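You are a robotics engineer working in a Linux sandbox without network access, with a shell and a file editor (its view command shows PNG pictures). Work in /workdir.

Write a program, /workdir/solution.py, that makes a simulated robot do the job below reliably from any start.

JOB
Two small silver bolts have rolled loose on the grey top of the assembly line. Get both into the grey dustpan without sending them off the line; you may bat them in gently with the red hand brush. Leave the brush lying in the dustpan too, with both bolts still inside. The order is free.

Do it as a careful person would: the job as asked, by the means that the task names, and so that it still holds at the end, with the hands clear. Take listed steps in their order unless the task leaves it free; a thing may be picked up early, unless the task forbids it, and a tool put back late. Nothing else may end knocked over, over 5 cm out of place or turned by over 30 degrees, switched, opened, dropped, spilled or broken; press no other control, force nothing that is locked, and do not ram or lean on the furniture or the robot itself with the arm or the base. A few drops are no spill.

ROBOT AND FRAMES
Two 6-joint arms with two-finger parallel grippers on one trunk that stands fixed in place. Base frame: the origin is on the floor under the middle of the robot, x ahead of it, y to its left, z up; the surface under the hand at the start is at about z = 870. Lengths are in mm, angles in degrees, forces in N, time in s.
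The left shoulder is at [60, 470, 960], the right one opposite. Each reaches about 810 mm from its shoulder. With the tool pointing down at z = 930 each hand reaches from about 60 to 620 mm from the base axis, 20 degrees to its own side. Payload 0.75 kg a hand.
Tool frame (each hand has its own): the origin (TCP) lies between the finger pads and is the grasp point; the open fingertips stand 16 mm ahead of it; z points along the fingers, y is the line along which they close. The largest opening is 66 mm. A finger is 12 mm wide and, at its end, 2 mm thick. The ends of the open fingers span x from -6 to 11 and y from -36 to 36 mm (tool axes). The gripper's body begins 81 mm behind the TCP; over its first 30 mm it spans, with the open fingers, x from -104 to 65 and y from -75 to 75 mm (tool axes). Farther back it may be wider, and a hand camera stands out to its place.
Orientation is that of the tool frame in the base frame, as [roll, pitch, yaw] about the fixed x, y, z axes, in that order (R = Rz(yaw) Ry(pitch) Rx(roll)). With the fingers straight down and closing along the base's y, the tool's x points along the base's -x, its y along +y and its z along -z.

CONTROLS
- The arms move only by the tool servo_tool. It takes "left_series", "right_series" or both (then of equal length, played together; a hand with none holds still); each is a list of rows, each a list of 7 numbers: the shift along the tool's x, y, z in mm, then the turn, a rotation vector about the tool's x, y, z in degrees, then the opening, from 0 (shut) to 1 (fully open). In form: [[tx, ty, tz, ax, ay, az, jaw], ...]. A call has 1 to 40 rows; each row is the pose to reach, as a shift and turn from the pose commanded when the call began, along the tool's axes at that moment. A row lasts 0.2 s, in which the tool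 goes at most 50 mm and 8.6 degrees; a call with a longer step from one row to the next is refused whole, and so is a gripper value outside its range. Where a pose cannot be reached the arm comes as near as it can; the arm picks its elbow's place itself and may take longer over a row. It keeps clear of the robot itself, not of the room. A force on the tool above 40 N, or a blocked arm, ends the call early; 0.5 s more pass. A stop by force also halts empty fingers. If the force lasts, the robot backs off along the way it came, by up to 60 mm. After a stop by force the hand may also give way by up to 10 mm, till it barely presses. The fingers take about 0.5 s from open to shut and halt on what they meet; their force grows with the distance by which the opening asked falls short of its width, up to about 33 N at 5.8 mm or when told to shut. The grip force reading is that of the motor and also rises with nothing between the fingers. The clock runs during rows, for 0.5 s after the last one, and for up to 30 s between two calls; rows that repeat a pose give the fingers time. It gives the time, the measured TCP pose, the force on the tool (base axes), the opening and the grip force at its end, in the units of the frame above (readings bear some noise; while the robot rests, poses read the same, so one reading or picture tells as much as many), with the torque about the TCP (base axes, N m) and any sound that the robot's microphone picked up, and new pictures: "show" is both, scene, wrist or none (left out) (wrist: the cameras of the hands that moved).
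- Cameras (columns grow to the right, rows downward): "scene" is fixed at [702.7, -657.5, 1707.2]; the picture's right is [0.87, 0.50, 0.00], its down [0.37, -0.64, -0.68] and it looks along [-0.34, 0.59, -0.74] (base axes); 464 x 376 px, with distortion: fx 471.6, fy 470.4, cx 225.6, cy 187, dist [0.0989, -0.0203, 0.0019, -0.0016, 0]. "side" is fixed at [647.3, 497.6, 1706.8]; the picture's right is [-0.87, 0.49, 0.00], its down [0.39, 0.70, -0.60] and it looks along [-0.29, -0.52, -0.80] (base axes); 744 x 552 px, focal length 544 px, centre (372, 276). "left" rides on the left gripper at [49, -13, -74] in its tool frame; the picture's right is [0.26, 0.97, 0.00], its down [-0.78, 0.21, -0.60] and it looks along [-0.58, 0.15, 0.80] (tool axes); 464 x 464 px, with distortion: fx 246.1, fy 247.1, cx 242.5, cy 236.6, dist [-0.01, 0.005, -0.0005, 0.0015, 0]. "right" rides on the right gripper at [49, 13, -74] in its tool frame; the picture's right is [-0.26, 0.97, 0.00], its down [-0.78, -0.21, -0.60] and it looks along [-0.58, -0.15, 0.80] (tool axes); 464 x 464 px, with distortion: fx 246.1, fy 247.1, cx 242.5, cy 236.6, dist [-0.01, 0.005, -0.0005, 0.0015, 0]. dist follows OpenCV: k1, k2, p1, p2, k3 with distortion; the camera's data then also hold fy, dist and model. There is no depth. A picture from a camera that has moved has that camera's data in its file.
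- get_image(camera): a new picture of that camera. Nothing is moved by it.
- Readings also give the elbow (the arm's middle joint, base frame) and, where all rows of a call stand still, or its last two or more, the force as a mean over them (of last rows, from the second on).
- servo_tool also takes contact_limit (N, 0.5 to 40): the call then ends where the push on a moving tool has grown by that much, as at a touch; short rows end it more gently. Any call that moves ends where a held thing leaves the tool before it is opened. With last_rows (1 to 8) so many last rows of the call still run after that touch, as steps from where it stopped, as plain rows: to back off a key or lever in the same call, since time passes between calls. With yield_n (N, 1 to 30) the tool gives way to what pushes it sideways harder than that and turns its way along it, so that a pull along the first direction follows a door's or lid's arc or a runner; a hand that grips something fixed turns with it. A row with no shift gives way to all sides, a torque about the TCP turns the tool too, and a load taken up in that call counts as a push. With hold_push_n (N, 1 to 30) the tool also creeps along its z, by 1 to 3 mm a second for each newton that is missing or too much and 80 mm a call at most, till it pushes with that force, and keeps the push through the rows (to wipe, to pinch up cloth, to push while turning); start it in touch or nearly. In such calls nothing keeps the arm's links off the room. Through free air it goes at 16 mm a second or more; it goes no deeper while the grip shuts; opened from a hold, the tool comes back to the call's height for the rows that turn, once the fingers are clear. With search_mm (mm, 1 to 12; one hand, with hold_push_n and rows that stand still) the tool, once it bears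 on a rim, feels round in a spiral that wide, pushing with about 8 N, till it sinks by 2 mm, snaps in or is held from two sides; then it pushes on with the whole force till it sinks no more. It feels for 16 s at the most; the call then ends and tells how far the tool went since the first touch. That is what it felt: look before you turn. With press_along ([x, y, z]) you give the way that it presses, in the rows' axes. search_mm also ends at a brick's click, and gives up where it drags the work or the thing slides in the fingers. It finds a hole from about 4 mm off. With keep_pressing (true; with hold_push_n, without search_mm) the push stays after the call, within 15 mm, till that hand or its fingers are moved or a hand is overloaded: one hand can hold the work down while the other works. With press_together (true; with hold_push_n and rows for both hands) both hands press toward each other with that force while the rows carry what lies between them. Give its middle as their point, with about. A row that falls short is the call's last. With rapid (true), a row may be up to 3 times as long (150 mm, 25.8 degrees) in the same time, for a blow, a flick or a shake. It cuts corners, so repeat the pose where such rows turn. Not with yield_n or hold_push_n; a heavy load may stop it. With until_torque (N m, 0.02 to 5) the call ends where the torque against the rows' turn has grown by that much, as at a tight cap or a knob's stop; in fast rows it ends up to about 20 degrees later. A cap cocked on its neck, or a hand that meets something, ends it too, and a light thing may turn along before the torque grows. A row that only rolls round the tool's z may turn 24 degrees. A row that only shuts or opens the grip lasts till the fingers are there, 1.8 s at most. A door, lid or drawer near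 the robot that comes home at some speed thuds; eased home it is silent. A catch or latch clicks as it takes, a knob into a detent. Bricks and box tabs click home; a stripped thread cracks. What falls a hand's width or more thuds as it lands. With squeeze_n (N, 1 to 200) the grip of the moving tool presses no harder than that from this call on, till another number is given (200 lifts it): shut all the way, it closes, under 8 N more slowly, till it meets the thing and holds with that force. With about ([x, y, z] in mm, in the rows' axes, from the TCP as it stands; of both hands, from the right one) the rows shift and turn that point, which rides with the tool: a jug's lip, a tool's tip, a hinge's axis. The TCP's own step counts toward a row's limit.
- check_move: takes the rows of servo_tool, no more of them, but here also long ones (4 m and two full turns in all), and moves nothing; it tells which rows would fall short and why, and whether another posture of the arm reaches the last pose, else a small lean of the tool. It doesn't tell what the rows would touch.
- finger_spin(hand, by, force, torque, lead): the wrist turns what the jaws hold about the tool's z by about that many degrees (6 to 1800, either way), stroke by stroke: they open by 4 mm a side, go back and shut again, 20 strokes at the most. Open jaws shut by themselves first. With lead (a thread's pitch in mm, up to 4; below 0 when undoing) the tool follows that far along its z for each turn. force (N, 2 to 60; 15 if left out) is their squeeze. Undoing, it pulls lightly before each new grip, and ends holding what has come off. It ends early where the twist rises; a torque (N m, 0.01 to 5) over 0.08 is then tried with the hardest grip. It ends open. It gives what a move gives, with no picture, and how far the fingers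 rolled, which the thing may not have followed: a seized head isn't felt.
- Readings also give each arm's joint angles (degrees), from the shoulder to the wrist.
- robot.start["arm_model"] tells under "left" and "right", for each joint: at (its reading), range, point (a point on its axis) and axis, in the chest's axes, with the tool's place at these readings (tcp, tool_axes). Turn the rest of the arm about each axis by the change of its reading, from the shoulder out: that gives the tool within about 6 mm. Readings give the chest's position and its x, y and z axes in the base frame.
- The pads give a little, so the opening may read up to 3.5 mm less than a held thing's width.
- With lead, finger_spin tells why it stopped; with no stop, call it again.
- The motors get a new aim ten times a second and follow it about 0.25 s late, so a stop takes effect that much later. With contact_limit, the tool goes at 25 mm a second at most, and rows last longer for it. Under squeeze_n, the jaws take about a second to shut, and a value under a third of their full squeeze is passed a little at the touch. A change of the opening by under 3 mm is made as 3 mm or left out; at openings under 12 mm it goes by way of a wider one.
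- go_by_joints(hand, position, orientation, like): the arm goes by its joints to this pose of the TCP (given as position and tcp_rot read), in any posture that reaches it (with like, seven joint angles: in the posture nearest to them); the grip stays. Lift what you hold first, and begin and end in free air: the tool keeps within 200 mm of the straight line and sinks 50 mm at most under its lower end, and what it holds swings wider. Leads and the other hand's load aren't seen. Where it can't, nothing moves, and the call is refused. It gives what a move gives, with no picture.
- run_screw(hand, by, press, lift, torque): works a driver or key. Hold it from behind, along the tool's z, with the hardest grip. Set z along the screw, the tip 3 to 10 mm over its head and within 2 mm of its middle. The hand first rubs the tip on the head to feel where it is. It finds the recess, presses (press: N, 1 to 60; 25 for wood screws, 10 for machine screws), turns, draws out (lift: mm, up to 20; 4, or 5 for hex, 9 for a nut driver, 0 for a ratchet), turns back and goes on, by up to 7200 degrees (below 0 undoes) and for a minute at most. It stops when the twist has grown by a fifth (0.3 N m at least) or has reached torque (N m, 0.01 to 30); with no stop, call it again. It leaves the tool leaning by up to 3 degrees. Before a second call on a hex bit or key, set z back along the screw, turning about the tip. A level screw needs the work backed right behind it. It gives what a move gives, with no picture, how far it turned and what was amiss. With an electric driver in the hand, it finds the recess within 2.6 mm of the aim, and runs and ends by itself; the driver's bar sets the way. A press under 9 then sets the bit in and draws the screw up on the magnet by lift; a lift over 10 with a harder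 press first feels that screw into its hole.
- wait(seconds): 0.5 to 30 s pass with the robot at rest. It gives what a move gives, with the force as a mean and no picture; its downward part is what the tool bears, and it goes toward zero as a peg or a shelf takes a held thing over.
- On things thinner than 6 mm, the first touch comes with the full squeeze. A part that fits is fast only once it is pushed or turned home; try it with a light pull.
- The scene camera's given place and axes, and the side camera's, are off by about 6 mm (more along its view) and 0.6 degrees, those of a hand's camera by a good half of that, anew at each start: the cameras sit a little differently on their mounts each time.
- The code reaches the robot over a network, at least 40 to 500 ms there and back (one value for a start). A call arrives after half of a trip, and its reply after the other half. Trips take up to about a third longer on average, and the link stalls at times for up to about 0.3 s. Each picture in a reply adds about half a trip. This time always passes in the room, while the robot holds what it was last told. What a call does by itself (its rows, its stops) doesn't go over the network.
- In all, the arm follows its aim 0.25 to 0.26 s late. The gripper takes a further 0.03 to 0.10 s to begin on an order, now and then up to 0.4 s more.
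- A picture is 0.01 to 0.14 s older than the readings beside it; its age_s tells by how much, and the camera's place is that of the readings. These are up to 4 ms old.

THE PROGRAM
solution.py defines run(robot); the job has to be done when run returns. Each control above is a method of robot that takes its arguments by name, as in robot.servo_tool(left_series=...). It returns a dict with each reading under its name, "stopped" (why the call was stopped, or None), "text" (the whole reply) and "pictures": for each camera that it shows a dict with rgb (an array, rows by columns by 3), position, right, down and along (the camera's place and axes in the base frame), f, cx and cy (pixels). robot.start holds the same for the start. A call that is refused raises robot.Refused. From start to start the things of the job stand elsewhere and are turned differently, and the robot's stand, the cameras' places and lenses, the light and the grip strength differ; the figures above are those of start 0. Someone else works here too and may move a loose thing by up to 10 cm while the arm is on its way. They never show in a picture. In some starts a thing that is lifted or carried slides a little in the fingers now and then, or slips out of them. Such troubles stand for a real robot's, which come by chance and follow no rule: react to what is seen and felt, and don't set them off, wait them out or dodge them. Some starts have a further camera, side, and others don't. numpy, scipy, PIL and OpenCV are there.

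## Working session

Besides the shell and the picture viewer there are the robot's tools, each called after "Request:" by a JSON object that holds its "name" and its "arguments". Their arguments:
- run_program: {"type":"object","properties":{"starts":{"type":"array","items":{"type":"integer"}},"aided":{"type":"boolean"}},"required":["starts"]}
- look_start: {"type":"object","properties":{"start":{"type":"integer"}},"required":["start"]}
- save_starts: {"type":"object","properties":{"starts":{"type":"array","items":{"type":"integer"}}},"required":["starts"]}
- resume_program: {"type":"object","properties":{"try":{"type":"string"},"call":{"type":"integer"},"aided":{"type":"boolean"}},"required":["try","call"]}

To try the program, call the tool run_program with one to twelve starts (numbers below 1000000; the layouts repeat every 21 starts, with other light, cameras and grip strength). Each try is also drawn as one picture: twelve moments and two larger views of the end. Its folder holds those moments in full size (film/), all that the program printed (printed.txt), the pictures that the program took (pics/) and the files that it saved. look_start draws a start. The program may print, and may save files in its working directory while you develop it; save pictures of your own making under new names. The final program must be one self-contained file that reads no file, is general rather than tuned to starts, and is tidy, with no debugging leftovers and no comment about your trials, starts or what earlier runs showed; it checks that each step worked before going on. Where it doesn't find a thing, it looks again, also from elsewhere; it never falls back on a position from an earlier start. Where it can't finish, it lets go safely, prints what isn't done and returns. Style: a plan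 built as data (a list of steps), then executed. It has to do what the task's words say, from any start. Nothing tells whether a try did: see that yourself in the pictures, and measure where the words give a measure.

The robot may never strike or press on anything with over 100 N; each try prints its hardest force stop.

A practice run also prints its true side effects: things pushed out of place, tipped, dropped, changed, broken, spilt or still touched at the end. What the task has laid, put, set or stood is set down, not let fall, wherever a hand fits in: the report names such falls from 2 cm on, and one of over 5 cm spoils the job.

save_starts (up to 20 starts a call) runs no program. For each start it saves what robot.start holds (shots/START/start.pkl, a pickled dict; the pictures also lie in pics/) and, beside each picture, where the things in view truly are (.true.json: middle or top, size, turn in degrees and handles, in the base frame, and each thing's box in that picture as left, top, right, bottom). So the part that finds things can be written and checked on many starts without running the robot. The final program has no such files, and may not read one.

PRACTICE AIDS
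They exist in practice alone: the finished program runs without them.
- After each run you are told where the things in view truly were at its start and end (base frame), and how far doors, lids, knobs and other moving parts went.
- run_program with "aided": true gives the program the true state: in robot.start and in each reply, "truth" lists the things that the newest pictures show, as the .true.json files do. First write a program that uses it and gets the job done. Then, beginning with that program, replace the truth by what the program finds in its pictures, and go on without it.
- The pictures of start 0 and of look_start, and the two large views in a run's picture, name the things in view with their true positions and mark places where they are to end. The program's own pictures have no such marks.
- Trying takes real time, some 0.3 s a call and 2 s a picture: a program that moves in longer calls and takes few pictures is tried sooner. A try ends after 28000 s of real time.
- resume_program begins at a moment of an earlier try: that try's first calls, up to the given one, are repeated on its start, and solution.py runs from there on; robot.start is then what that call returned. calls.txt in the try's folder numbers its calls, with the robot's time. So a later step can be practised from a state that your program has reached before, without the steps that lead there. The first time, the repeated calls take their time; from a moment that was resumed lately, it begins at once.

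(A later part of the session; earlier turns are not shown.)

```bash
cd /workdir; cat src/i_job.py
```

```text
# ----------------------------------------------------------------- the job

# Ways to look at a spot: the side to come from, the hand's spin, its least lean and its distance.
PAN_VIEWS = ((0, 0, 6, 240), (25, 80, 15, 210), (-25, -80, 15, 210), (0, 0, 30, 190))
MORE_PAN_VIEWS = ((15, 40, 25, 220), (-15, -40, 25, 220), (30, -20, 15, 260), (-30, 20, 15, 260))
WATCHES = ((0, 0, 32, 410), (20, 0, 26, 380), (-20, 0, 26, 380))
BRUSH_VIEWS = ((0, 0, 2, 270), (0, 60, 2, 270), (0, -60, 2, 270), (0, 0, 10, 300))
# Where to look for the pan: ahead, toward the arm's own side, and the hand's spin.
PAN_SPOTS = ((540, 0, 0), (620, -40, 0), (560, 0, 70), (560, 0, -70), (470, -60, 0), (560, 200, 0), (600, -130, 35))
# Where to look across the line for other things: toward the arm's own side, and the hand's spin.
SEARCH_ROWS = ((250, 0), (130, 70), (480, 0), (330, -70))


class Job:
    def __init__(self, robot):
        self.left, self.right = self.arms = Arm(robot, "left"), Arm(robot, "right")
        self.scene = Scene()
        self.pan_spots = itertools.cycle(PAN_SPOTS)
        self.pan_lost = True        # the pan is to be looked for afresh
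        self.brush_planned = False
        self.brush_place = None     # where the brush is to lie, in the pan's frame
        self.picked = 0             # how many times a bolt has been picked up
        self.line_is_bare = False   # a whole search has shown no loose bolt

    def other(self, arm):
        return self.left if arm is self.right else self.right

    def nearest_arm(self, pose):
        return min(self.arms, key=lambda arm: np.linalg.norm(pose[:2, 3] - arm.shoulder[:2]))

    def holder_of(self, parts):
        return next((arm for arm in self.arms if arm.holds(parts)), None)

    # -------------------------------------------------------------- moving

    def hand_points(self, arm):
        points = hand_dots(arm.sign, round(max(arm.opening, arm.width) / 2) * 2)[0]
        if not arm.load:
            return points
        load = BRUSH_DOTS if arm.holds(BRUSH_PARTS) else BOLT_PARTS[0]
        return np.vstack([points] + [carry(turn("y", droop) @ arm.load.held, load) for droop in {0, arm.load.droop}])

    def lifted(self, arm, pose, level):
        """The pose, raised till the hand and its load are that far over the top."""
        points, result, height = self.hand_points(arm), pose, 0.0
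        for _ in range(4):
            lack = TOP + level - carry(result, points)[:, 2].min()
            if lack < 1:
                break
            height += lack
            result = arm.raised(pose, height)
        return result

    def travel(self, arm, goal):
        """Up, across and down to the goal, by the lowest way that is clear."""
        room, points = Room(self.scene), self.hand_points(arm)
        for margin, level in itertools.product((14, 3), (45, 70, 85, 100, 125, 160, 200)):
            stops = [self.lifted(arm, pose, level) for pose in (arm.pose, goal)]
            way = np.linspace(*(arm.joints_for(stop) for stop in stops), 40)
            if all(room.clears(carry(arm.pose_at(joints), points), margin) for joints in way):
                break
        other = self.other(arm)
        way = np.vstack([np.linspace(arm.joints, way[0], 4), way[::3], np.linspace(way[-1], arm.joints_for(goal), 4)])
        if min(arm.gap(joints, other) for joints in way) < min(20, arm.gap(arm.joints, other) - 1):
            if other.load or alike(other.pose, self.home(other), 30):
                raise Setback("the arms are in each other's way")
            self.park(other)
        previous = arm.pose
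        for stop in stops + [goal]:
            if abs(change_of(invert(previous) @ stop)).max() > 8:
                arm.move(stop, 0.7 if arm.load else 1.0)
                previous = stop

    def touch_down(self, arm, pose, pace=1.0):
        """Lower the hand till it, or its load, bears on what lies under it; tell whether it does."""
        arm.move(shift(z=-2) @ pose, pace, touching=True)
        for depth in (6, 10, 14, 18):
            before = arm.pose[2, 3]
            arm.move(shift(z=-depth) @ pose, touching=True)
            if before - arm.pose[2, 3] < 2.0:
                arm.ease()
                if arm.pose[2, 3] > before + 3:
                    arm.move(shift(z=before - 3 - pose[2, 3]) @ pose, touching=True)
                return True
        return False

    def lower_brush(self, arm, pose):
        """Lower the brush till it stands; if it meets the pan's wall, once more nearer to the middle. Give the pose."""
        self.touch_down(arm, shift(z=2) @ pose, 0.7)
        head = carry(pose @ arm.load.held, (65, 0, 0))
        if arm.pose[2, 3] > pose[2, 3] + 18 and self.scene.in_pan(head):
            inward = (self.scene.pan[:3, 3] - head)[:2]
            pose = shift(*(20 * inward / max(np.linalg.norm(inward), 20))) @ pose
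            arm.move(shift(z=arm.pose[2, 3] + 15 - pose[2, 3]) @ pose, 0.7, touching=True)
            self.touch_down(arm, shift(z=2) @ pose, 0.7)
        return pose

    def let_go(self, arm, release):
        """Lower the load to its place, open the fingers in two stages and lift them clear."""
        self.travel(arm, self.lifted(arm, arm.raised(release.pose, 30), 15))
        arm.settle(arm.raised(release.pose, 16), 3.0, 0.7)
        if arm.width < LEAST_GRIP:
            raise Setback("the load slipped out of the fingers")
        if arm.holds(BRUSH_PARTS):
            self.scene.brush = self.lower_brush(arm, release.pose) @ arm.load.held
        else:
            arm.move(release.pose, touching=True)
            self.scene.bolts.append(on_top(*carry(release.pose, BOLT_GRIP)[:2], yaw_of(release.pose @ arm.load.held)))
        arm.load = None
        arm.grip(min(arm.width + 7, release.opening))
        arm.grip(release.opening)
        arm.move(arm.backed(arm.pose, 30), 0.7, touching=True)
        arm.move(self.lifted(arm, arm.pose, 100))

    def put_back(self, arm):
        """Set the load down where it was taken."""
        self.let_go(arm, arm.load.grasp)

    def stand_aside(self, arm):
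        """Make way for the other arm, watching the pan if it is known."""
        if arm.calibrated:
            self.travel(arm, self.viewpoint(arm, self.scene.pan[:3, 3], WATCHES[0]))
        else:
            self.park(arm)

    def home(self, arm):
        return shift(290, -450 * arm.sign, 1140) @ hand_turn(0)

    def park(self, arm):
        self.travel(arm, self.home(arm))

    def use(self, arm):
        """Give the line to this arm, with both hands empty."""
        for holder in self.arms:
            if holder.load:
                self.put_back(holder)
        self.stand_aside(self.other(arm))
        if not arm.calibrated:
            self.calibrate(arm)

    def recover(self):
        """After a setback: lift the hands clear, and look for what is not in the fingers that were to hold it."""
        for arm in self.arms:
            with contextlib.suppress(Setback):
                spot, shut = arm.pose[:3, 3], arm.opening == 0
                if arm.load:
                    arm.grip(0)
                    arm.load = arm.load if arm.width > LEAST_GRIP else None
                if shut and not arm.load:
                    arm.grip(min(arm.width + 16, OPEN))
                if not arm.load:
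                    arm.move(self.lifted(arm, arm.pose, 110), 0.7, touching=True)
                arm.align()
                if shut and not arm.load:
                    self.observe(self.look_at(arm, spot, PAN_VIEWS[0]))

    # ------------------------------------------------------------- looking

    def viewpoint(self, arm, point, way):
        """A pose that points the fingers at a spot of the top, as steeply as is easy to reach."""
        side, spin, least_lean, distance = way
        options = []
        for lean, share, back in itertools.product(range(least_lean, 61, 4), (1, 0.5, 0), (0, 50, 100)):
            pose = (shift(point[0], point[1], TOP) @ hand_turn(arm.bearing(point) + share * side, lean)
                    @ turn("z", spin) @ shift(0.3 * (distance + back) - 27, 0, -distance - back))
            strain = 2 * max(EASY_ELBOW - arm.joints_for(pose)[2], 0)
            options += [(lean + 20 * (1 - share) + back / 10 + strain, pose)] if arm.reaches(pose) else []
        room, points = Room(self.scene), hand_dots(arm.sign, OPEN)[0]
        other = self.other(arm)

        def hindrance(pose):
            blocked = other.load and arm.gap(arm.joints_for(pose), other) < 30
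            return 0 if room.clears(carry(pose, points), 25) and not blocked else np.inf

        pose = cheapest(options, hindrance)[1]
        if pose is None:
            raise Setback(f"the {arm.side} hand has no way to look there")
        return pose

    def look_at(self, arm, point, way):
        arm.opening = OPEN
        self.travel(arm, self.viewpoint(arm, point, way))
        return arm.look()

    def over(self, arm, pose, level):
        """A place above the pose from which the hand's camera sees where the fingers are to go."""
        poses = shift(*(-70 * pose[:2, 2])) @ pose, pose
        return self.lifted(arm, max(poses, key=lambda each: min(arm.joints_for(each)[2], EASY_ELBOW)), level)

    def discover_pan(self, arm):
        for x, y, spin in itertools.islice(self.pan_spots, 5):
            sighting = find_pan(self.look_at(arm, (x, -arm.sign * y), (0, spin, 2, 260)))
            if sighting:
                return sighting.pose
        raise Setback("the dustpan was not found")

    def survey_pan(self, arm, rough):
        """Measure the arm's offsets from views of the pan till enough agree; give the pan and those views."""
        views, records = [], []
        for count, way in enumerate(PAN_VIEWS + MORE_PAN_VIEWS):
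            views.append(self.look_at(arm, carry(rough, (20, 0, 0)), way))
            sighting = find_pan(views[-1], rough)
            if sighting:
                if not alike(sighting.pose, rough, 55):
                    rough, records = sighting.pose, []
                records.append((views[-1], sighting))
            least, tolerance = (4, 1.7) if count < 6 else (3, 3.0)
            if len(records) >= least:
                arm.measure_mount(views)
                pan, misfits = arm.measure_offsets(records, rough)
                if misfits.max() < tolerance:
                    return pan, [view for view, _ in records]
                del records[misfits.argmax()]
                arm.forget_offsets()
        self.pan_lost = True
        raise Setback(f"the {arm.side} hand's views of the dustpan do not agree")

    def calibrate(self, arm):
        """Measure the arm's offsets, and bring it into line with the other arm by where both see the pan."""
        scene, arm.base = self.scene, np.eye(4)
        arm.forget_offsets()
        pan, views = self.survey_pan(arm, self.discover_pan(arm) if self.pan_lost else scene.pan)
        if scene.pan is None:
            scene.pan = pan
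        else:
            self.watch_pan(arm)
            arm.base = scene.pan @ invert(pan)
        arm.calibrated, self.pan_lost = True, False
        for view in views:
            self.observe(arm.place_view(view))

    def observe(self, view):
        """Bring the scene up to date with a picture of an empty hand."""
        scene, brush = self.scene, find_brush(view)
        if scene.brush is not None and brush_share(view, scene.brush) > 0.5 and brush_match(view, scene.brush) < 0.15:
            scene.brush = None
        if brush is not None and (scene.brush is None or brush_share(view, brush) > 0.7):
            scene.brush = brush
        scene.study(view)

    def watch_pan(self, arm):
        """Have the other hand see whether the pan under this one is still in its place; give that view."""
        scene, watcher = self.scene, self.other(arm)
        for way in WATCHES:
            view = self.look_at(watcher, scene.pan[:3, 3], way)
            view = view.without(finger_parts(arm.width) + body_parts(arm.sign), arm.pose)
            sighting = find_pan(view.without(arm.load.parts, arm.pose @ arm.load.held) if arm.load else view, scene.pan)
            if sighting:
                if not alike(sighting.pose, scene.pan, 16):
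                    scene.move_pan(sighting.pose)
                view.pose = scene.pan @ invert(sighting.pose) @ view.pose
                return view
        raise Setback("the dustpan was not found again")

    def inspect_pan(self, arm, satisfied):
        """Look into the pan from one side after another, till it shows what is hoped for."""
        scene, seen = self.scene, False
        for way in PAN_VIEWS:
            view = self.look_at(arm, carry(scene.pan, (10, 0, 0)), way)
            brush = find_brush(view)
            sighting = find_pan(view if brush is None else view.without(BRUSH_PARTS, brush), scene.pan)
            if sighting:
                seen = True
                scene.move_pan(sighting.pose)
                self.observe(view)
                if satisfied():
                    break
        if not seen:
            raise Setback("the dustpan was not found again")

    def search(self, found, arms):
        """Look along the line, then again from other sides, till something is found."""
        scene = self.scene
        for (y, spin), arm, share in itertools.product(SEARCH_ROWS, arms, (0.5, 0.84, 0.2)):
            if found():
                return
            self.use(arm)
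            point = scene.near + share * (scene.far - scene.near), -arm.sign * y
            self.observe(self.look_at(arm, point, (-arm.bearing(point), spin, 2, 220)))

    # ----------------------------------------------------------- the bolts

    def follow_bolt(self, view, bolt):
        self.observe(view)
        near = [other for other in self.scene.loose_bolts() if apart(other, bolt) < 40]
        if not near:
            raise Setback("the bolt is no longer where it was seen")
        return min(near, key=lambda other: apart(other, bolt))

    def take_bolt(self):
        scene = self.scene
        bolt = min(scene.loose_bolts(), key=lambda bolt: plan_bolt_grasp(scene, self.nearest_arm(bolt), bolt)[0])
        arm = self.nearest_arm(bolt)
        self.use(arm)
        bolt = self.follow_bolt(self.look_at(arm, bolt[:3, 3], (0, 0, 10, 140)), bolt)
        shown, grasp = scene.shown, plan_bolt_grasp(scene, arm, bolt)[1]
        if grasp:
            self.travel(arm, self.over(arm, grasp.pose, 70))
            bolt = self.follow_bolt(arm.look(), bolt)
            grasp = plan_bolt_grasp(scene, arm, bolt)[1]
        if all(apart(bolt, other) > 22 for other in shown + scene.shown):
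            scene.forget(bolt)
            raise Setback("a close look does not show the bolt")
        if not grasp:
            raise Setback("the fingers cannot get at the bolt")
        arm.opening = grasp.opening
        self.travel(arm, arm.raised(grasp.pose, 35))
        arm.settle(arm.raised(grasp.pose, 14), 2.0)
        if not self.touch_down(arm, grasp.pose):
            raise Setback("the fingers found no ground")
        arm.grip(0)
        scene.forget(bolt)
        if not LEAST_GRIP < arm.width < 38:
            arm.shunned.append(grasp.pose)
            raise Setback("the fingers missed the bolt")
        arm.load = Load(BOLT_PARTS, invert(grasp.pose) @ bolt, grasp, bolt)
        self.picked += 1
        return arm

    def bolt_release(self, arm):
        place = None if self.brush_place is None else self.scene.pan @ self.brush_place
        release = plan_bolt_release(self.scene, arm, place)[1]
        if not release:
            self.put_back(arm)
            raise Setback("no place for the bolt is within reach")
        return release

    def stow_bolt(self, count):
        """Bring the bolts in the pan up to this count."""
        scene, arm = self.scene, self.holder_of(BOLT_PARTS)
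        if not arm:
            self.search(lambda: scene.loose_bolts() or self.bolts_stowed(count), self.arms)
            self.line_is_bare = not scene.loose_bolts()
            if self.bolts_stowed(count):
                return
            if self.line_is_bare:
                raise Setback("no loose bolt was found")
            arm = self.take_bolt()
        release, pan = self.bolt_release(arm), scene.pan
        self.travel(arm, arm.raised(release.pose, 45))
        self.watch_pan(arm)
        if scene.pan is not pan:
            release = self.bolt_release(arm)
        self.let_go(arm, release)
        self.inspect_pan(arm, lambda: sum(scene.in_pan(bolt[:3, 3]) for bolt in scene.shown) >= count)

    def bolts_stowed(self, count):
        """Whether so many bolts lie in the pan, and it is known how they got there or that none is left."""
        return (self.scene.pan is not None and len(self.scene.stowed_bolts()) >= count
                and (self.picked >= count or self.line_is_bare))

    # ----------------------------------------------------------- the brush

    def sight_brush(self):
        """Find the brush, and see all of it with the arm that is to take it."""
        scene = self.scene
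        for way in BRUSH_VIEWS:
            self.search(lambda: scene.brush is not None, self.arms[::-1])
            if scene.brush is None:
                break
            arm = self.nearest_arm(scene.brush)
            self.use(arm)
            view = self.look_at(arm, carry(scene.brush, (0, 0, BRUSH_AXIS)), way)
            self.observe(view)
            brush = scene.brush
            if brush is not None and brush_share(view, brush) > 0.7 and brush_match(view, brush) > 0.75:
                return arm
        raise Setback("the brush was not found")

    def reserve_brush_place(self):
        place = plan_brush(self.scene, self.sight_brush()).place
        self.brush_place = None if place is None else invert(self.scene.pan) @ place
        self.brush_planned = True

    def take_brush(self, arm, grasp):
        scene = self.scene
        self.travel(arm, self.over(arm, grasp.pose, 110))
        view = arm.look()
        seen = fit_brush(view, scene.brush, (4, 4, 0, 0, 0, 1.5))[1]
        if brush_match(view, seen) < 0.7 or apart(seen, scene.brush) > 15:
            self.observe(view)
            raise Setback("the brush is no longer where it was seen")
        grasp = grasp._replace(pose=seen @ invert(scene.brush) @ grasp.pose)
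        scene.brush, arm.opening = seen, grasp.opening
        self.travel(arm, arm.backed(grasp.pose, 50))
        arm.settle(arm.backed(grasp.pose, 28), 3.0)
        arm.move(grasp.pose)
        if abs(arm.pose - grasp.pose)[:3, 3].max() > 4:
            arm.move(grasp.pose)
        arm.grip(0)
        if not 15 < arm.width < 45:
            arm.shunned.append(grasp.pose)
            raise Setback("the fingers missed the brush")
        hand, held, scene.brush = arm.pose, gripped(arm.pose, seen), None
        arm.load = Load(BRUSH_PARTS, held, grasp._replace(pose=hand), hand @ held, likely_droop(hand, seen))
        arm.move(self.lifted(arm, hand, 25), 0.7)

    def check_hold(self, arm, view):
        """Take over from the other hand's view how far the brush has drooped or slid, where that is plain."""
        hand, load = arm.pose, arm.load
        fits = [fit_brush(view, hand @ turn("y", droop) @ load.held, (5, 4, 4, 0, 4, 0), hand)
                for droop in (0, -15, 15, -40, 40)]
        seen = invert(hand) @ max(fits, key=lambda fit: fit[0])[1]
        if brush_match(view, hand @ seen) > 0.6:
            droop, slide = change_of(seen @ invert(load.held))[4], (invert(load.held) - invert(seen))[0, 3]
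            held = turn("y", droop * (abs(droop) > 3)) @ load.held @ shift(slide * (abs(slide) > 9))
            arm.load = load._replace(held=held, droop=0.0)

    def brush_release(self, arm):
        """The hand's pose at which to let go. The floor is to take back some droop, freeing the handle."""
        room, load = Room(self.scene), arm.load
        droop = load.droop + change_of(load.held @ invert(load.origin) @ load.grasp.pose)[4]
        held = turn("y", load.droop - np.clip(droop, -10, 10)) @ load.held
        places = brush_places(self.scene, room, rest_of(load.origin))
        release = plan_brush_release(room, arm, places, held, load.grasp.opening)[1]
        if not release:
            arm.shunned.append(load.grasp.pose)
            self.put_back(arm)
            raise Setback("no place for the brush is within reach")
        return release

    def stow_brush(self):
        """Lay the brush in the pan, or else where it can be taken with a hold that reaches the pan."""
        scene, arm = self.scene, self.holder_of(BRUSH_PARTS)
        if not arm:
            arm = self.sight_brush()
            if scene.brush_stowed():
                return
            grasp, stage, _ = plan_brush(scene, arm)
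            if not grasp:
                raise Setback("the brush cannot be brought to the pan")
            self.take_brush(arm, grasp)
            if stage is not None:
                self.let_go(arm, grasp._replace(pose=stage @ invert(arm.load.held)))
                return
        self.travel(arm, self.lifted(arm, self.brush_release(arm).pose, 45))
        self.check_hold(arm, self.watch_pan(arm))
        self.let_go(arm, self.brush_release(arm))
        expected = scene.brush
        self.inspect_pan(arm, lambda: scene.brush is not expected)


# ---------------------------------------------------------------- the plan

Step = namedtuple("Step", "name action done")
TRIES = 8


def make_plan(job):
    return [
        Step("find the dustpan with the right hand", lambda: job.use(job.right), lambda: job.right.calibrated),
        Step("choose the brush's place in it", job.reserve_brush_place, lambda: job.brush_planned),
        Step("find the dustpan with the left hand", lambda: job.use(job.left), lambda: job.left.calibrated),
        Step("put one bolt in the dustpan", lambda: job.stow_bolt(1), lambda: job.bolts_stowed(1)),
        Step("put the other bolt in the dustpan", lambda: job.stow_bolt(2), lambda: job.bolts_stowed(2)),
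        Step("lay the brush in the dustpan", job.stow_brush, job.scene.brush_stowed),
    ]


def run(robot):
    job = Job(robot)
    plan = make_plan(job)
    tries = dict.fromkeys(plan, 0)
    job.recover()
    while True:
        step = next((step for step in plan if not step.done() and tries[step] < TRIES), None)
        if step is None:
            break
        tries[step] += 1
        try:
            step.action()
        except Setback as setback:
            print(f"Setback in '{step.name}': {setback}")
            job.recover()
    for arm in job.arms:
        with contextlib.suppress(Setback):
            if arm.load:
                job.put_back(arm)
            job.park(arm)
    undone = [step.name for step in plan if not step.done()]
    print("Not done: " + "; ".join(undone) if undone else "Both bolts and the brush lie in the dustpan.")
```

```bash
cd /workdir; cat src/f_arm.py; cat src/g_scene.py
```

```text
# ---------------------------------------------------------------- the arms

UPPER_ARM, FOREARM, HAND, CRANK = 305.85, 300.0, 200.0, 11.23
JOINTS_LOW = np.array([-120, -60, 29, -100, 12, -168])
JOINTS_HIGH = np.array([120, 68, 160, 100, 122, 168])
EASY_ELBOW = 52.0       # with the elbow straighter than this, friction reads as a large force
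LEAST_GRIP = 3.5        # fingers that read less than this are empty

Grasp = namedtuple("Grasp", "pose opening")
# A load's shape, its pose in the tool, how and where it was taken, and how far it may have drooped unseen.
Load = namedtuple("Load", "parts held grasp origin droop", defaults=[0.0])


def elbow_play(elbow, shoulder_turn=0.0):
    """How far an elbow at this angle has to turn to stay pressed against its friction while the shoulder turns."""
    return 0.25 / np.sin(np.radians(elbow - CRANK)) * (1 + abs(shoulder_turn) / 4.5)


class Arm:
    """An arm with its measured offsets. It moves evenly in its joints, ahead of their friction."""

    def __init__(self, robot, side):
        self.robot, self.side, self.reading = robot, side, robot.start
        self.sign = 1 if side == "right" else -1
        self.mirror = np.array([self.sign, 1, 1, self.sign, 1, self.sign])
        self.shoulder = np.add(robot.start["arm_model"][side]["point"][1], robot.start["chest position"])
        self.base = np.eye(4)               # brings this arm's findings into line with the other's
        self.offsets = np.zeros(6)          # true minus read joint angles
        self.camera_error = np.eye(4)       # of the camera, in the tool's frame
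        self.mount = np.zeros(3)            # where the camera sees the fingers
        self.calibrated = False
        self.lags = np.array([[0.15, 2.65, 0.75, 0.25, 0.3, 0.25],          # of falling joint angles
                              [-0.15, 0.4, -0.05, -0.25, -0.1, -0.25]])     # of rising ones
        self.easy_elbow = EASY_ELBOW
        self.command = self.joints
        self.opening = OPEN
        self.load = None
        self.shunned = []                   # poses at which something went wrong

    @property
    def joints(self):
        return np.delete(self.reading[self.side + "_joint angles"], 2) * self.mirror

    @property
    def width(self):
        return self.reading[self.side + "_grip_width"]

    @property
    def pose(self):
        return self.pose_at(self.joints)

    def holds(self, parts):
        return self.load is not None and self.load.parts is parts

    def lags_at(self, joints):
        """How far each joint trails its command, falling and rising; the weight on it adds to what was learnt."""
        stretch = np.linalg.norm((carry(self.forward(joints), (0, 0, -HAND)) - self.shoulder)[:2]) - 495
        lags = self.lags.copy()
        lags[:, 1] += stretch * np.array([0.0051, 0.0021])
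        lags[:, 1:3] += 0.33 * self.holds(BRUSH_PARTS)
        return lags

    def forward(self, joints):
        waist, shoulder, elbow, twist, wrist, roll = joints
        return (shift(*self.shoulder) @ turn("z", waist) @ turn("y", shoulder + CRANK) @ shift(z=UPPER_ARM)
                @ turn("y", elbow - CRANK) @ shift(z=FOREARM)
                @ turn("z", twist) @ turn("y", wrist) @ turn("z", roll) @ shift(z=HAND))

    def pose_at(self, joints):
        """Where the fingers truly are at these readings."""
        return self.base @ self.forward(joints + self.offsets) @ self.camera_error @ shift(*self.mount)

    def joints_for(self, poses):
        """The readings at which the fingers truly take the pose, or each of several."""
        poses = invert(self.base) @ poses @ invert(shift(z=HAND) @ self.camera_error @ shift(*self.mount))
        x, y, z = (poses[..., :3, 3] - self.shoulder).T
        cosine = (x * x + y * y + z * z - UPPER_ARM ** 2 - FOREARM ** 2) / (2 * UPPER_ARM * FOREARM)
        waist, bend = np.arctan2(y, x), np.arccos(np.clip(cosine, -1, 1))
        slope = np.arctan2(np.hypot(x, y), z) - np.arctan2(FOREARM * np.sin(bend), UPPER_ARM + FOREARM * np.cos(bend))
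        forearm = Rotation.from_euler("ZY", np.stack([waist, slope + bend], -1))
        rest = forearm.inv().as_matrix() @ poses[..., :3, :3]
        angles = [waist, slope, bend, np.arctan2(rest[..., 1, 2], rest[..., 0, 2]),
                  np.arccos(np.clip(rest[..., 2, 2], -1, 1)), np.arctan2(rest[..., 2, 1], -rest[..., 2, 0])]
        return np.degrees(np.stack(angles, -1)) + (0, -CRANK, CRANK, 0, 0, 0) - self.offsets

    def reaches(self, poses):
        joints = self.joints_for(poses)
        return ((joints > JOINTS_LOW) & (joints < JOINTS_HIGH)).all(-1)

    def spheres(self, joints):
        """Centres and radii of spheres that cover the forearm, the hand and its load."""
        hand = self.pose_at(joints)
        wrist = carry(hand, (0, 0, -HAND))
        elbow = carry(turn("z", joints[0]) @ turn("y", joints[1] + CRANK), (0, 0, UPPER_ARM)) + self.shoulder
        spheres = [(*centre, 55) for centre in np.linspace(elbow, wrist, 6)]
        spheres += [(*carry(hand, centre), radius) for centre, radius in (((-15, 0, -100), 105), ((0, 0, -25), 60))]
        if self.load:
            spheres += [(*carry(hand @ self.load.held, part.mean(0)), 40) for part in self.load.parts]
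        return np.array(spheres)

    def gap(self, joints, other):
        """The room that this arm, at these joint angles, leaves to the other."""
        mine, theirs = self.spheres(joints)[:, None], other.spheres(other.joints)
        return (np.linalg.norm((mine - theirs)[..., :3], axis=2) - (mine + theirs)[..., 3]).min()

    def bearing(self, point):
        return np.degrees(np.arctan2(point[1] - self.shoulder[1], point[0] - self.shoulder[0]))

    def raised(self, pose, height):
        """The pose lifted by that height; it is drawn inward and tilted as far as elbow and wrist demand."""
        frame = shift(*pose[:3, 3]) @ turn("z", self.bearing(pose[:3, 3] - HAND * pose[:3, 2]))
        elbow = self.joints_for(pose)[2]
        elbow = min(elbow + elbow_play(elbow) - elbow_play(elbow, height / 10) - 0.1, EASY_ELBOW)
        shifts = np.array([frame @ shift(-draw, 0, height) for draw in np.arange(0, 200, 0.5)])
        for tilt in range(0, 60, 2):
            poses = shifts @ turn("y", -tilt) @ invert(frame) @ pose
            result = poses[(self.joints_for(poses)[:, 2] > elbow).argmax()]
            if self.joints_for(result)[4] < JOINTS_HIGH[4]:
                break
        return result

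    def backed(self, pose, height):
        """The pose lifted by that height in the plane between the fingers."""
        x, y, z = pose[:3, 1]
        return self.raised(shift(*(-height * z / (1 - z * z) * np.array([x, y]))) @ pose, height)

    def call(self, control, **arguments):
        try:
            self.reading = getattr(self.robot, control)(**arguments)
        except self.robot.Refused as refusal:
            raise Setback(f"the {self.side} arm refused a move: {refusal}")
        trouble = self.reading["stopped"] or "out of reach" in self.reading["text"] and "fell short"
        if trouble:
            self.command = self.joints - self.lags_at(self.joints)[1] * (0, 1, 1, 0, 0, 0)
            raise Setback(f"the {self.side} arm {trouble}")

    def align(self):
        """Command the present place outright, so that the commanded pose is known exactly."""
        command = self.joints - self.lags_at(self.joints).mean(0)
        pose = self.forward(command)
        with contextlib.suppress(Setback):
            self.call("go_by_joints", hand=self.side, position=pose[:3, 3].tolist(),
                      orientation=Rotation.from_matrix(pose[:3, :3]).as_euler("xyz", degrees=True).tolist(),
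                      like=np.insert(command * self.mirror, 2, 0).tolist())
            self.command = command

    def play(self, commands):
        back = invert(self.forward(self.command))
        rows = [change_of(back @ self.forward(joints)).tolist() + [self.opening / OPEN] for joints in commands]
        self.call("servo_tool", **{self.side + "_series": rows})
        self.command = commands[-1]

    def stations(self, goal, slack):
        """The joint angles to pass on the way to the goal, whose distance from the shoulder may be off by the slack.

        Shoulder and elbow of a stretched arm, working against each other, read as the force limit. So there
        each leg of the way turns both alike: all up, or all down.
        """
        start, reach = self.joints, carry(goal, (0, 0, -HAND)) - self.shoulder
        shifts = np.outer(sorted(np.linspace(-slack, slack, 41), key=abs), reach / np.linalg.norm(reach))
        targets = self.joints_for(np.array([shift(*offset) for offset in shifts]) @ goal)
        targets = np.clip(targets, JOINTS_LOW - 2, JOINTS_HIGH + 2)
        way, elbows = targets[0] - start, sorted((start[2], targets[0, 2]))
        if elbows[0] > self.easy_elbow - 1:
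            return [targets[0]]
        least, drop = np.array([0.3, elbow_play(elbows[0], way[1])]), way[1] + way[2] / 2
        together = ((targets - start)[:, 1:3] * np.sign(drop) >= least * min(abs(drop), 1)).all(1)
        if together.any():
            return [targets[together.argmax()]]
        shares = np.array([0.0, 1.0])
        if way[1] * way[2] < 0 and abs(way[2]) > 4:
            low, high = elbows[0] - 20, min(elbows[1], self.easy_elbow) - 20
            bends = 20 + np.geomspace(low, high, int(np.log(high / low) / 0.6) + 2)
            shares = np.sort((bends - start[2]) / way[2])
        stations = [start + shares[0] * way] if shares[0] > 0.01 else []
        for before, after in zip(shares, shares[1:]):
            corner, leg = start + (before + after) / 2 * way, (after - before) * abs(way[1:3])
            lift = leg / 2 + (0.3, elbow_play(corner[2] - leg[1] / 2, leg[0]))
            corner[1:3] -= lift
            corner[4] += lift.sum() * np.cos(np.radians(corner[3]))
            stations += [np.clip(corner, JOINTS_LOW - 3, JOINTS_HIGH + 2), start + after * way]
        return stations + [targets[0]] if shares[-1] < 0.99 else stations

    def glide(self, target, pace, touching):
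        """Go evenly to these joint angles; in free air, learn how far each joint lags."""
        start = self.joints
        way = target - start
        moving, rising = abs(way) > 0.08, (way > 0).astype(int)
        first, last = (joints - self.lags_at(joints)[rising, range(6)] for joints in (start, target))
        if start[2] < self.easy_elbow:
            first[2] += np.clip(way[2], -elbow_play(start[2]), elbow_play(start[2]))
        first, last = np.where(moving, (first, last), self.command)
        relief = []
        if target[2] < self.easy_elbow and not touching:
            slack = moving * (target - self.lags_at(target).mean(0) - last)
            relief = [last + slack * (0, 0.5, 0, 0, 0, 0), last + slack * (0, 0.9, 0.6, 0, 0, 0)]
        poses = [self.forward(start + share * way) for share in np.linspace(0, 1, 7)]
        steps = np.array([change_of(invert(a) @ b) for a, b in zip(poses, poses[1:])]).reshape(-1, 2, 3)
        count = (6 * np.linalg.norm(steps, axis=2).max(0) / (19, 3.8)).max() / pace
        legs = int(count // 32) + 1
        rows = np.arange(1, int(count / legs) + 4)
        for leg in range(legs):
            commands = first + np.outer((leg + (1 - np.cos(np.pi * rows / rows[-1])) / 2) / legs, last - first)
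            commands[0] = (commands[0] + self.command) / 2
            self.play([*commands, commands[-1], *(relief if leg == legs - 1 else [])])
        surprise = np.where(moving, self.joints - target, 0)
        if abs(surprise).max() > 4:
            raise Setback(f"the {self.side} arm did not arrive")
        if not touching:
            self.lags[rising, range(6)] += (0.25, 0.3, 0.15, 0.15, 0.15, 0.15) * surprise

    def move(self, goal, pace=1.0, touching=False):
        """Go to the pose. Force stops of a half stretched arm are put down to friction: one, or a few on the way up."""
        patience = 4
        while True:
            try:
                for station in self.stations(goal, 6.0 if touching else 1.5):
                    upward = station[1] < self.joints[1]
                    self.glide(station, pace, touching)
                return
            except Setback as setback:
                patience -= 1 if upward else 3
                if patience < 0 or "force on the tool" not in str(setback) or self.joints[2] > 75:
                    self.shunned.append(goal)
                    raise
                self.easy_elbow = max(self.easy_elbow, self.joints[2] + 10)
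                self.align()

    def ease(self):
        """Stop pressing, and stay in touch."""
        self.play([self.joints - np.average(self.lags_at(self.joints), axis=0, weights=(1, 4))] * 2)

    def settle(self, goal, tolerance, pace=1.0):
        """Go to the pose, and correct what the friction leaves over in the level."""
        for _ in range(3):
            self.move(goal, pace)
            if apart(self.pose, goal) < tolerance:
                break

    def grip(self, opening):
        self.opening = opening
        self.play([self.command] * 2)

    def look(self):
        view = View(self.robot.get_image(camera=self.side)["pictures"][self.side])
        view.joints, view.camera = self.joints, invert(self.forward(self.joints)) @ view.pose
        return self.place_view(view, self.calibrated)

    def place_view(self, view, calibrated=True):
        """Give a view its true pose, from the readings and the camera's nominal place on the tool."""
        fingers = self.pose_at(view.joints)
        view.pose = fingers @ shift(*-self.mount) @ view.camera
        view.pivot = fingers[:3, 3]
        view.doubt = np.array([3.0, 0.5, 0.5] if calibrated else [8.0, 4.0, 4.0])
        view.clear = ~view.silhouette(finger_parts(self.width) + [PALM], fingers, 5 if calibrated else 18)
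        return view

    def measure_mount(self, views):
        """Find the fingers as the shape that stays dark in all views; the last was taken just now."""
        view, fingers, pose = views[-1], finger_parts(self.width), self.pose
        grey = np.max([other.grey for other in views], 0)
        near = view.silhouette([box((-10, 15), (-45, 45), (-5, 20))], pose, 30)
        levels = [np.median(grey[near & part]) for part in (view.silhouette(fingers, pose), view.clear)]
        evidence = np.clip(4 * (np.log(np.exp(levels).mean()) - grey), -1, 1) * near
        self.mount += climb(lambda x: view.cover([(fingers, evidence)], pose @ shift(*x)), [3, 3, 3])[0]

    def forget_offsets(self):
        self.offsets, self.camera_error = np.zeros(6), np.eye(4)

    def measure_offsets(self, records, pan):
        """Fit the offsets, use them to find the pan's edges anew in each view, and fit them again."""
        pan = self.fit_offsets(records, pan)[0]
        return self.fit_offsets([(view, fit_pan(self.place_view(view), pan)) for view, _ in records], pan)

    def fit_offsets(self, records, pan):
        """Fit the offsets to (view, sighting) records of one pan; give its pose and each record's misfit."""
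        spread = np.r_[1.2, 1, 1, 3.5, 2.5, 3.5, 4, 4, 4, 0.4, 0.4, 0.4]
        scatter = np.array([2, 2, 2, 0.2, 0.2, 0.2])

        def pan_at(x):
            return pan @ shift(x[12], x[13]) @ turn("z", x[14])

        def errors(x):
            terms = [(x[:12] + np.r_[np.zeros(6), self.mount, 0, 0, 0]) / spread, np.arcsinh(x[12:15] / (10, 10, 1.5))]
            for (view, sighting), own in zip(records, x[15:].reshape(-1, 6)):
                view.pose = self.forward(view.joints + x[:6]) @ nudge(x[6:12] + own) @ view.camera
                terms += [own / scatter, edge_errors(view, pan_at(x), *sighting[2:]) / EDGE_DOUBT]
            return np.concatenate(terms)

        x = least_squares(errors, np.zeros(15 + 6 * len(records)), max_nfev=15).x
        self.offsets, self.camera_error = x[:6], nudge(x[6:12])
        return pan_at(x), np.linalg.norm(x[15:].reshape(-1, 6) / scatter, axis=1)


# --------------------------------------------------------------- the scene

CELL = 3.0
MAP = top_grid(CELL)
CLUTTER_HEIGHT = 100.0


def cells_of(points):
    """The indices of the map's cells that lie under the points."""
    cells = np.round((points - MAP[0, 0])[:, :2] / CELL).astype(int)
    return tuple(np.clip(cells, 0, np.subtract(MAP.shape[:2], 1)).T)


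class Scene:
    """What is known of the line and of the things on it."""

    def __init__(self):
        self.pan = None
        self.brush = None
        self.bolts = []
        self.shown = []                         # the bolts that the last picture bore out
        self.bare_votes = np.zeros(MAP.shape[:2])
        self.other_votes = np.zeros(MAP.shape[:2])
        self.near, self.far = 200.0, 720.0      # the line's edges

    def on_line(self, points):
        return (points[..., 0] > self.near) & (points[..., 0] < self.far)

    def seen_bare(self, points):
        return (self.bare_votes > self.other_votes)[cells_of(points)]

    def in_pan(self, points, margin=0.0):
        """Whether each point lies over the pan's floor."""
        x, y, _ = carry(invert(self.pan), points).T
        return (x > PAN_BACK + margin) & (x < PAN_LIP - margin) & (abs(y) < PAN_SIDE - margin)

    def stowed_bolts(self):
        return [bolt for bolt in self.bolts if self.in_pan(bolt[:3, 3])]

    def loose_bolts(self):
        return [bolt for bolt in self.bolts if not self.in_pan(bolt[:3, 3])]

    def brush_stowed(self):
        if self.brush is None:
            return False
        head = carry(self.brush, [(x, 0, BRUSH_AXIS) for x in (0, 35, 70)])
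        return self.in_pan(head, 5).all() and head[:, 2].max() < TOP + BRUSH_AXIS + 20

    def move_pan(self, pose):
        """The pan has been seen at this pose; what lies in it is expected to have gone along."""
        change = pose @ invert(self.pan)
        self.bolts = self.loose_bolts() + [change @ bolt for bolt in self.stowed_bolts()]
        self.pan = pose

    def study(self, view):
        """Take in the line and the bolts from a picture; pan and brush are taken as known."""
        lip_lines = [box((x,), (-PAN_SIDE, PAN_SIDE), (0, 5)) for x in (PAN_LIP, PAN_FRONT)]
        hidden = view.silhouette(PAN_WALLS + lip_lines, self.pan, 4)
        if self.brush is not None:
            hidden |= view.silhouette(BRUSH_PARTS, self.brush, 5)
        self.map_top(view, hidden | view.silhouette([PAN_BASE], self.pan, 4))
        bolt_map = BoltMap(view, hidden, self.on_line)
        found = bolt_map.bolts()
        others = self.bolts
        for bolt in found:
            match = min(others, key=functools.partial(apart, bolt), default=None)
            others = [other for other in others if other is not match or apart(other, bolt) > 22]
        verdicts = [bolt_map.verdict(other) * all(apart(other, bolt) > 22 for bolt in found) for other in others]
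        self.bolts = found + [other for other, verdict in zip(others, verdicts) if verdict >= 0]
        self.shown = found + [other for other, verdict in zip(others, verdicts) if verdict > 0]

    def forget(self, bolt):
        self.bolts = [other for other in self.bolts if other is not bolt]

    def map_top(self, view, hidden):
        """Vote on where the bare top lies, and place the line's edges by the votes."""
        grey, shows = view.sample(view.grey, MAP)
        green = view.sample(cv2.GaussianBlur(view.green, (0, 0), 2.0), MAP)[0]
        shows &= (view.sample(hidden, MAP)[0] < 0.01) & view.steep(MAP)
        sure = shows & (abs(MAP[..., 0] - self.pan[0, 3]) < 130)
        if sure.sum() < 1500:
            return
        bare = (abs(grey - np.median(grey[sure])) < 0.45) & (abs(green - np.median(green[sure])) < 0.022)
        self.bare_votes += shows & bare
        self.other_votes += shows & ~bare
        profile = self.bare_votes.sum(1) - 0.7 * self.other_votes.sum(1)
        rows, middle = MAP[:, 0, 0], int((self.pan[0, 3] - MAP[0, 0, 0]) / CELL)
        self.far = rows[middle + np.cumsum(profile[middle:]).argmax()]
        self.near = rows[middle - np.cumsum(profile[middle::-1]).argmax()]


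class Room:
    """The heights of what stands on the line, to keep the hands clear of it."""

    def __init__(self, scene, brush=True, without_bolt=None):
        clutter = (scene.other_votes > 2 * scene.bare_votes) & scene.on_line(MAP)
        for pose, middle, half in ((scene.pan, -42, (215, 160)), (scene.brush, 0, (180, 65))):
            if pose is not None:
                local = carry(invert(on_top(*pose[:2, 3], yaw_of(pose)) @ shift(middle)), MAP)
                clutter &= (abs(local[..., :2]) > half).any(-1)
        self.heights = CLUTTER_HEIGHT * ndimage.binary_opening(clutter, np.ones((15, 15))).astype(np.float32)
        self.heights[MAP[..., 0] > scene.far + 5] = 1000
        self.widened = {}
        if scene.pan is not None:
            self.add(PAN_WALLS, scene.pan)
        if brush and scene.brush is not None:
            self.add(BRUSH_PARTS, scene.brush)
        for bolt in scene.bolts:
            if bolt is not without_bolt:
                self.add(BOLT_PARTS, bolt)

    def add(self, parts, pose):
        for part in parts:
            corners = carry(pose, part)
            outline = cv2.convexHull(np.round((corners - MAP[0, 0])[:, 1::-1] / CELL * 16).astype(np.int32))
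            layer = cv2.fillConvexPoly(np.zeros_like(self.heights), outline, corners[:, 2].max() - TOP, shift=4)
            self.heights = np.maximum(self.heights, layer)

    def clears(self, points, margin, grounded=0):
        """Whether the points keep the margin; the first so many may touch the top or the pan's floor."""
        if margin not in self.widened:
            size = 2 * int(margin / CELL) + 1
            self.widened[margin] = cv2.dilate(self.heights, cv2.getStructuringElement(cv2.MORPH_ELLIPSE, (size, size)))
        free = points[:, 2] - TOP - margin
        free[:grounded] = np.maximum(free[:grounded], 8.0)
        return (free >= self.widened[margin][cells_of(points)]).all()

    def crowding(self, points, grounded):
        """A cost for the nearness of other things; infinite where the points would hit them."""
        cost = np.inf
        for margin, price in ((2, 60), (4, 35), (7, 15), (10, 6), (13, 0)):
            if not self.clears(points, margin, grounded):
                break
            cost = price
        return cost
```

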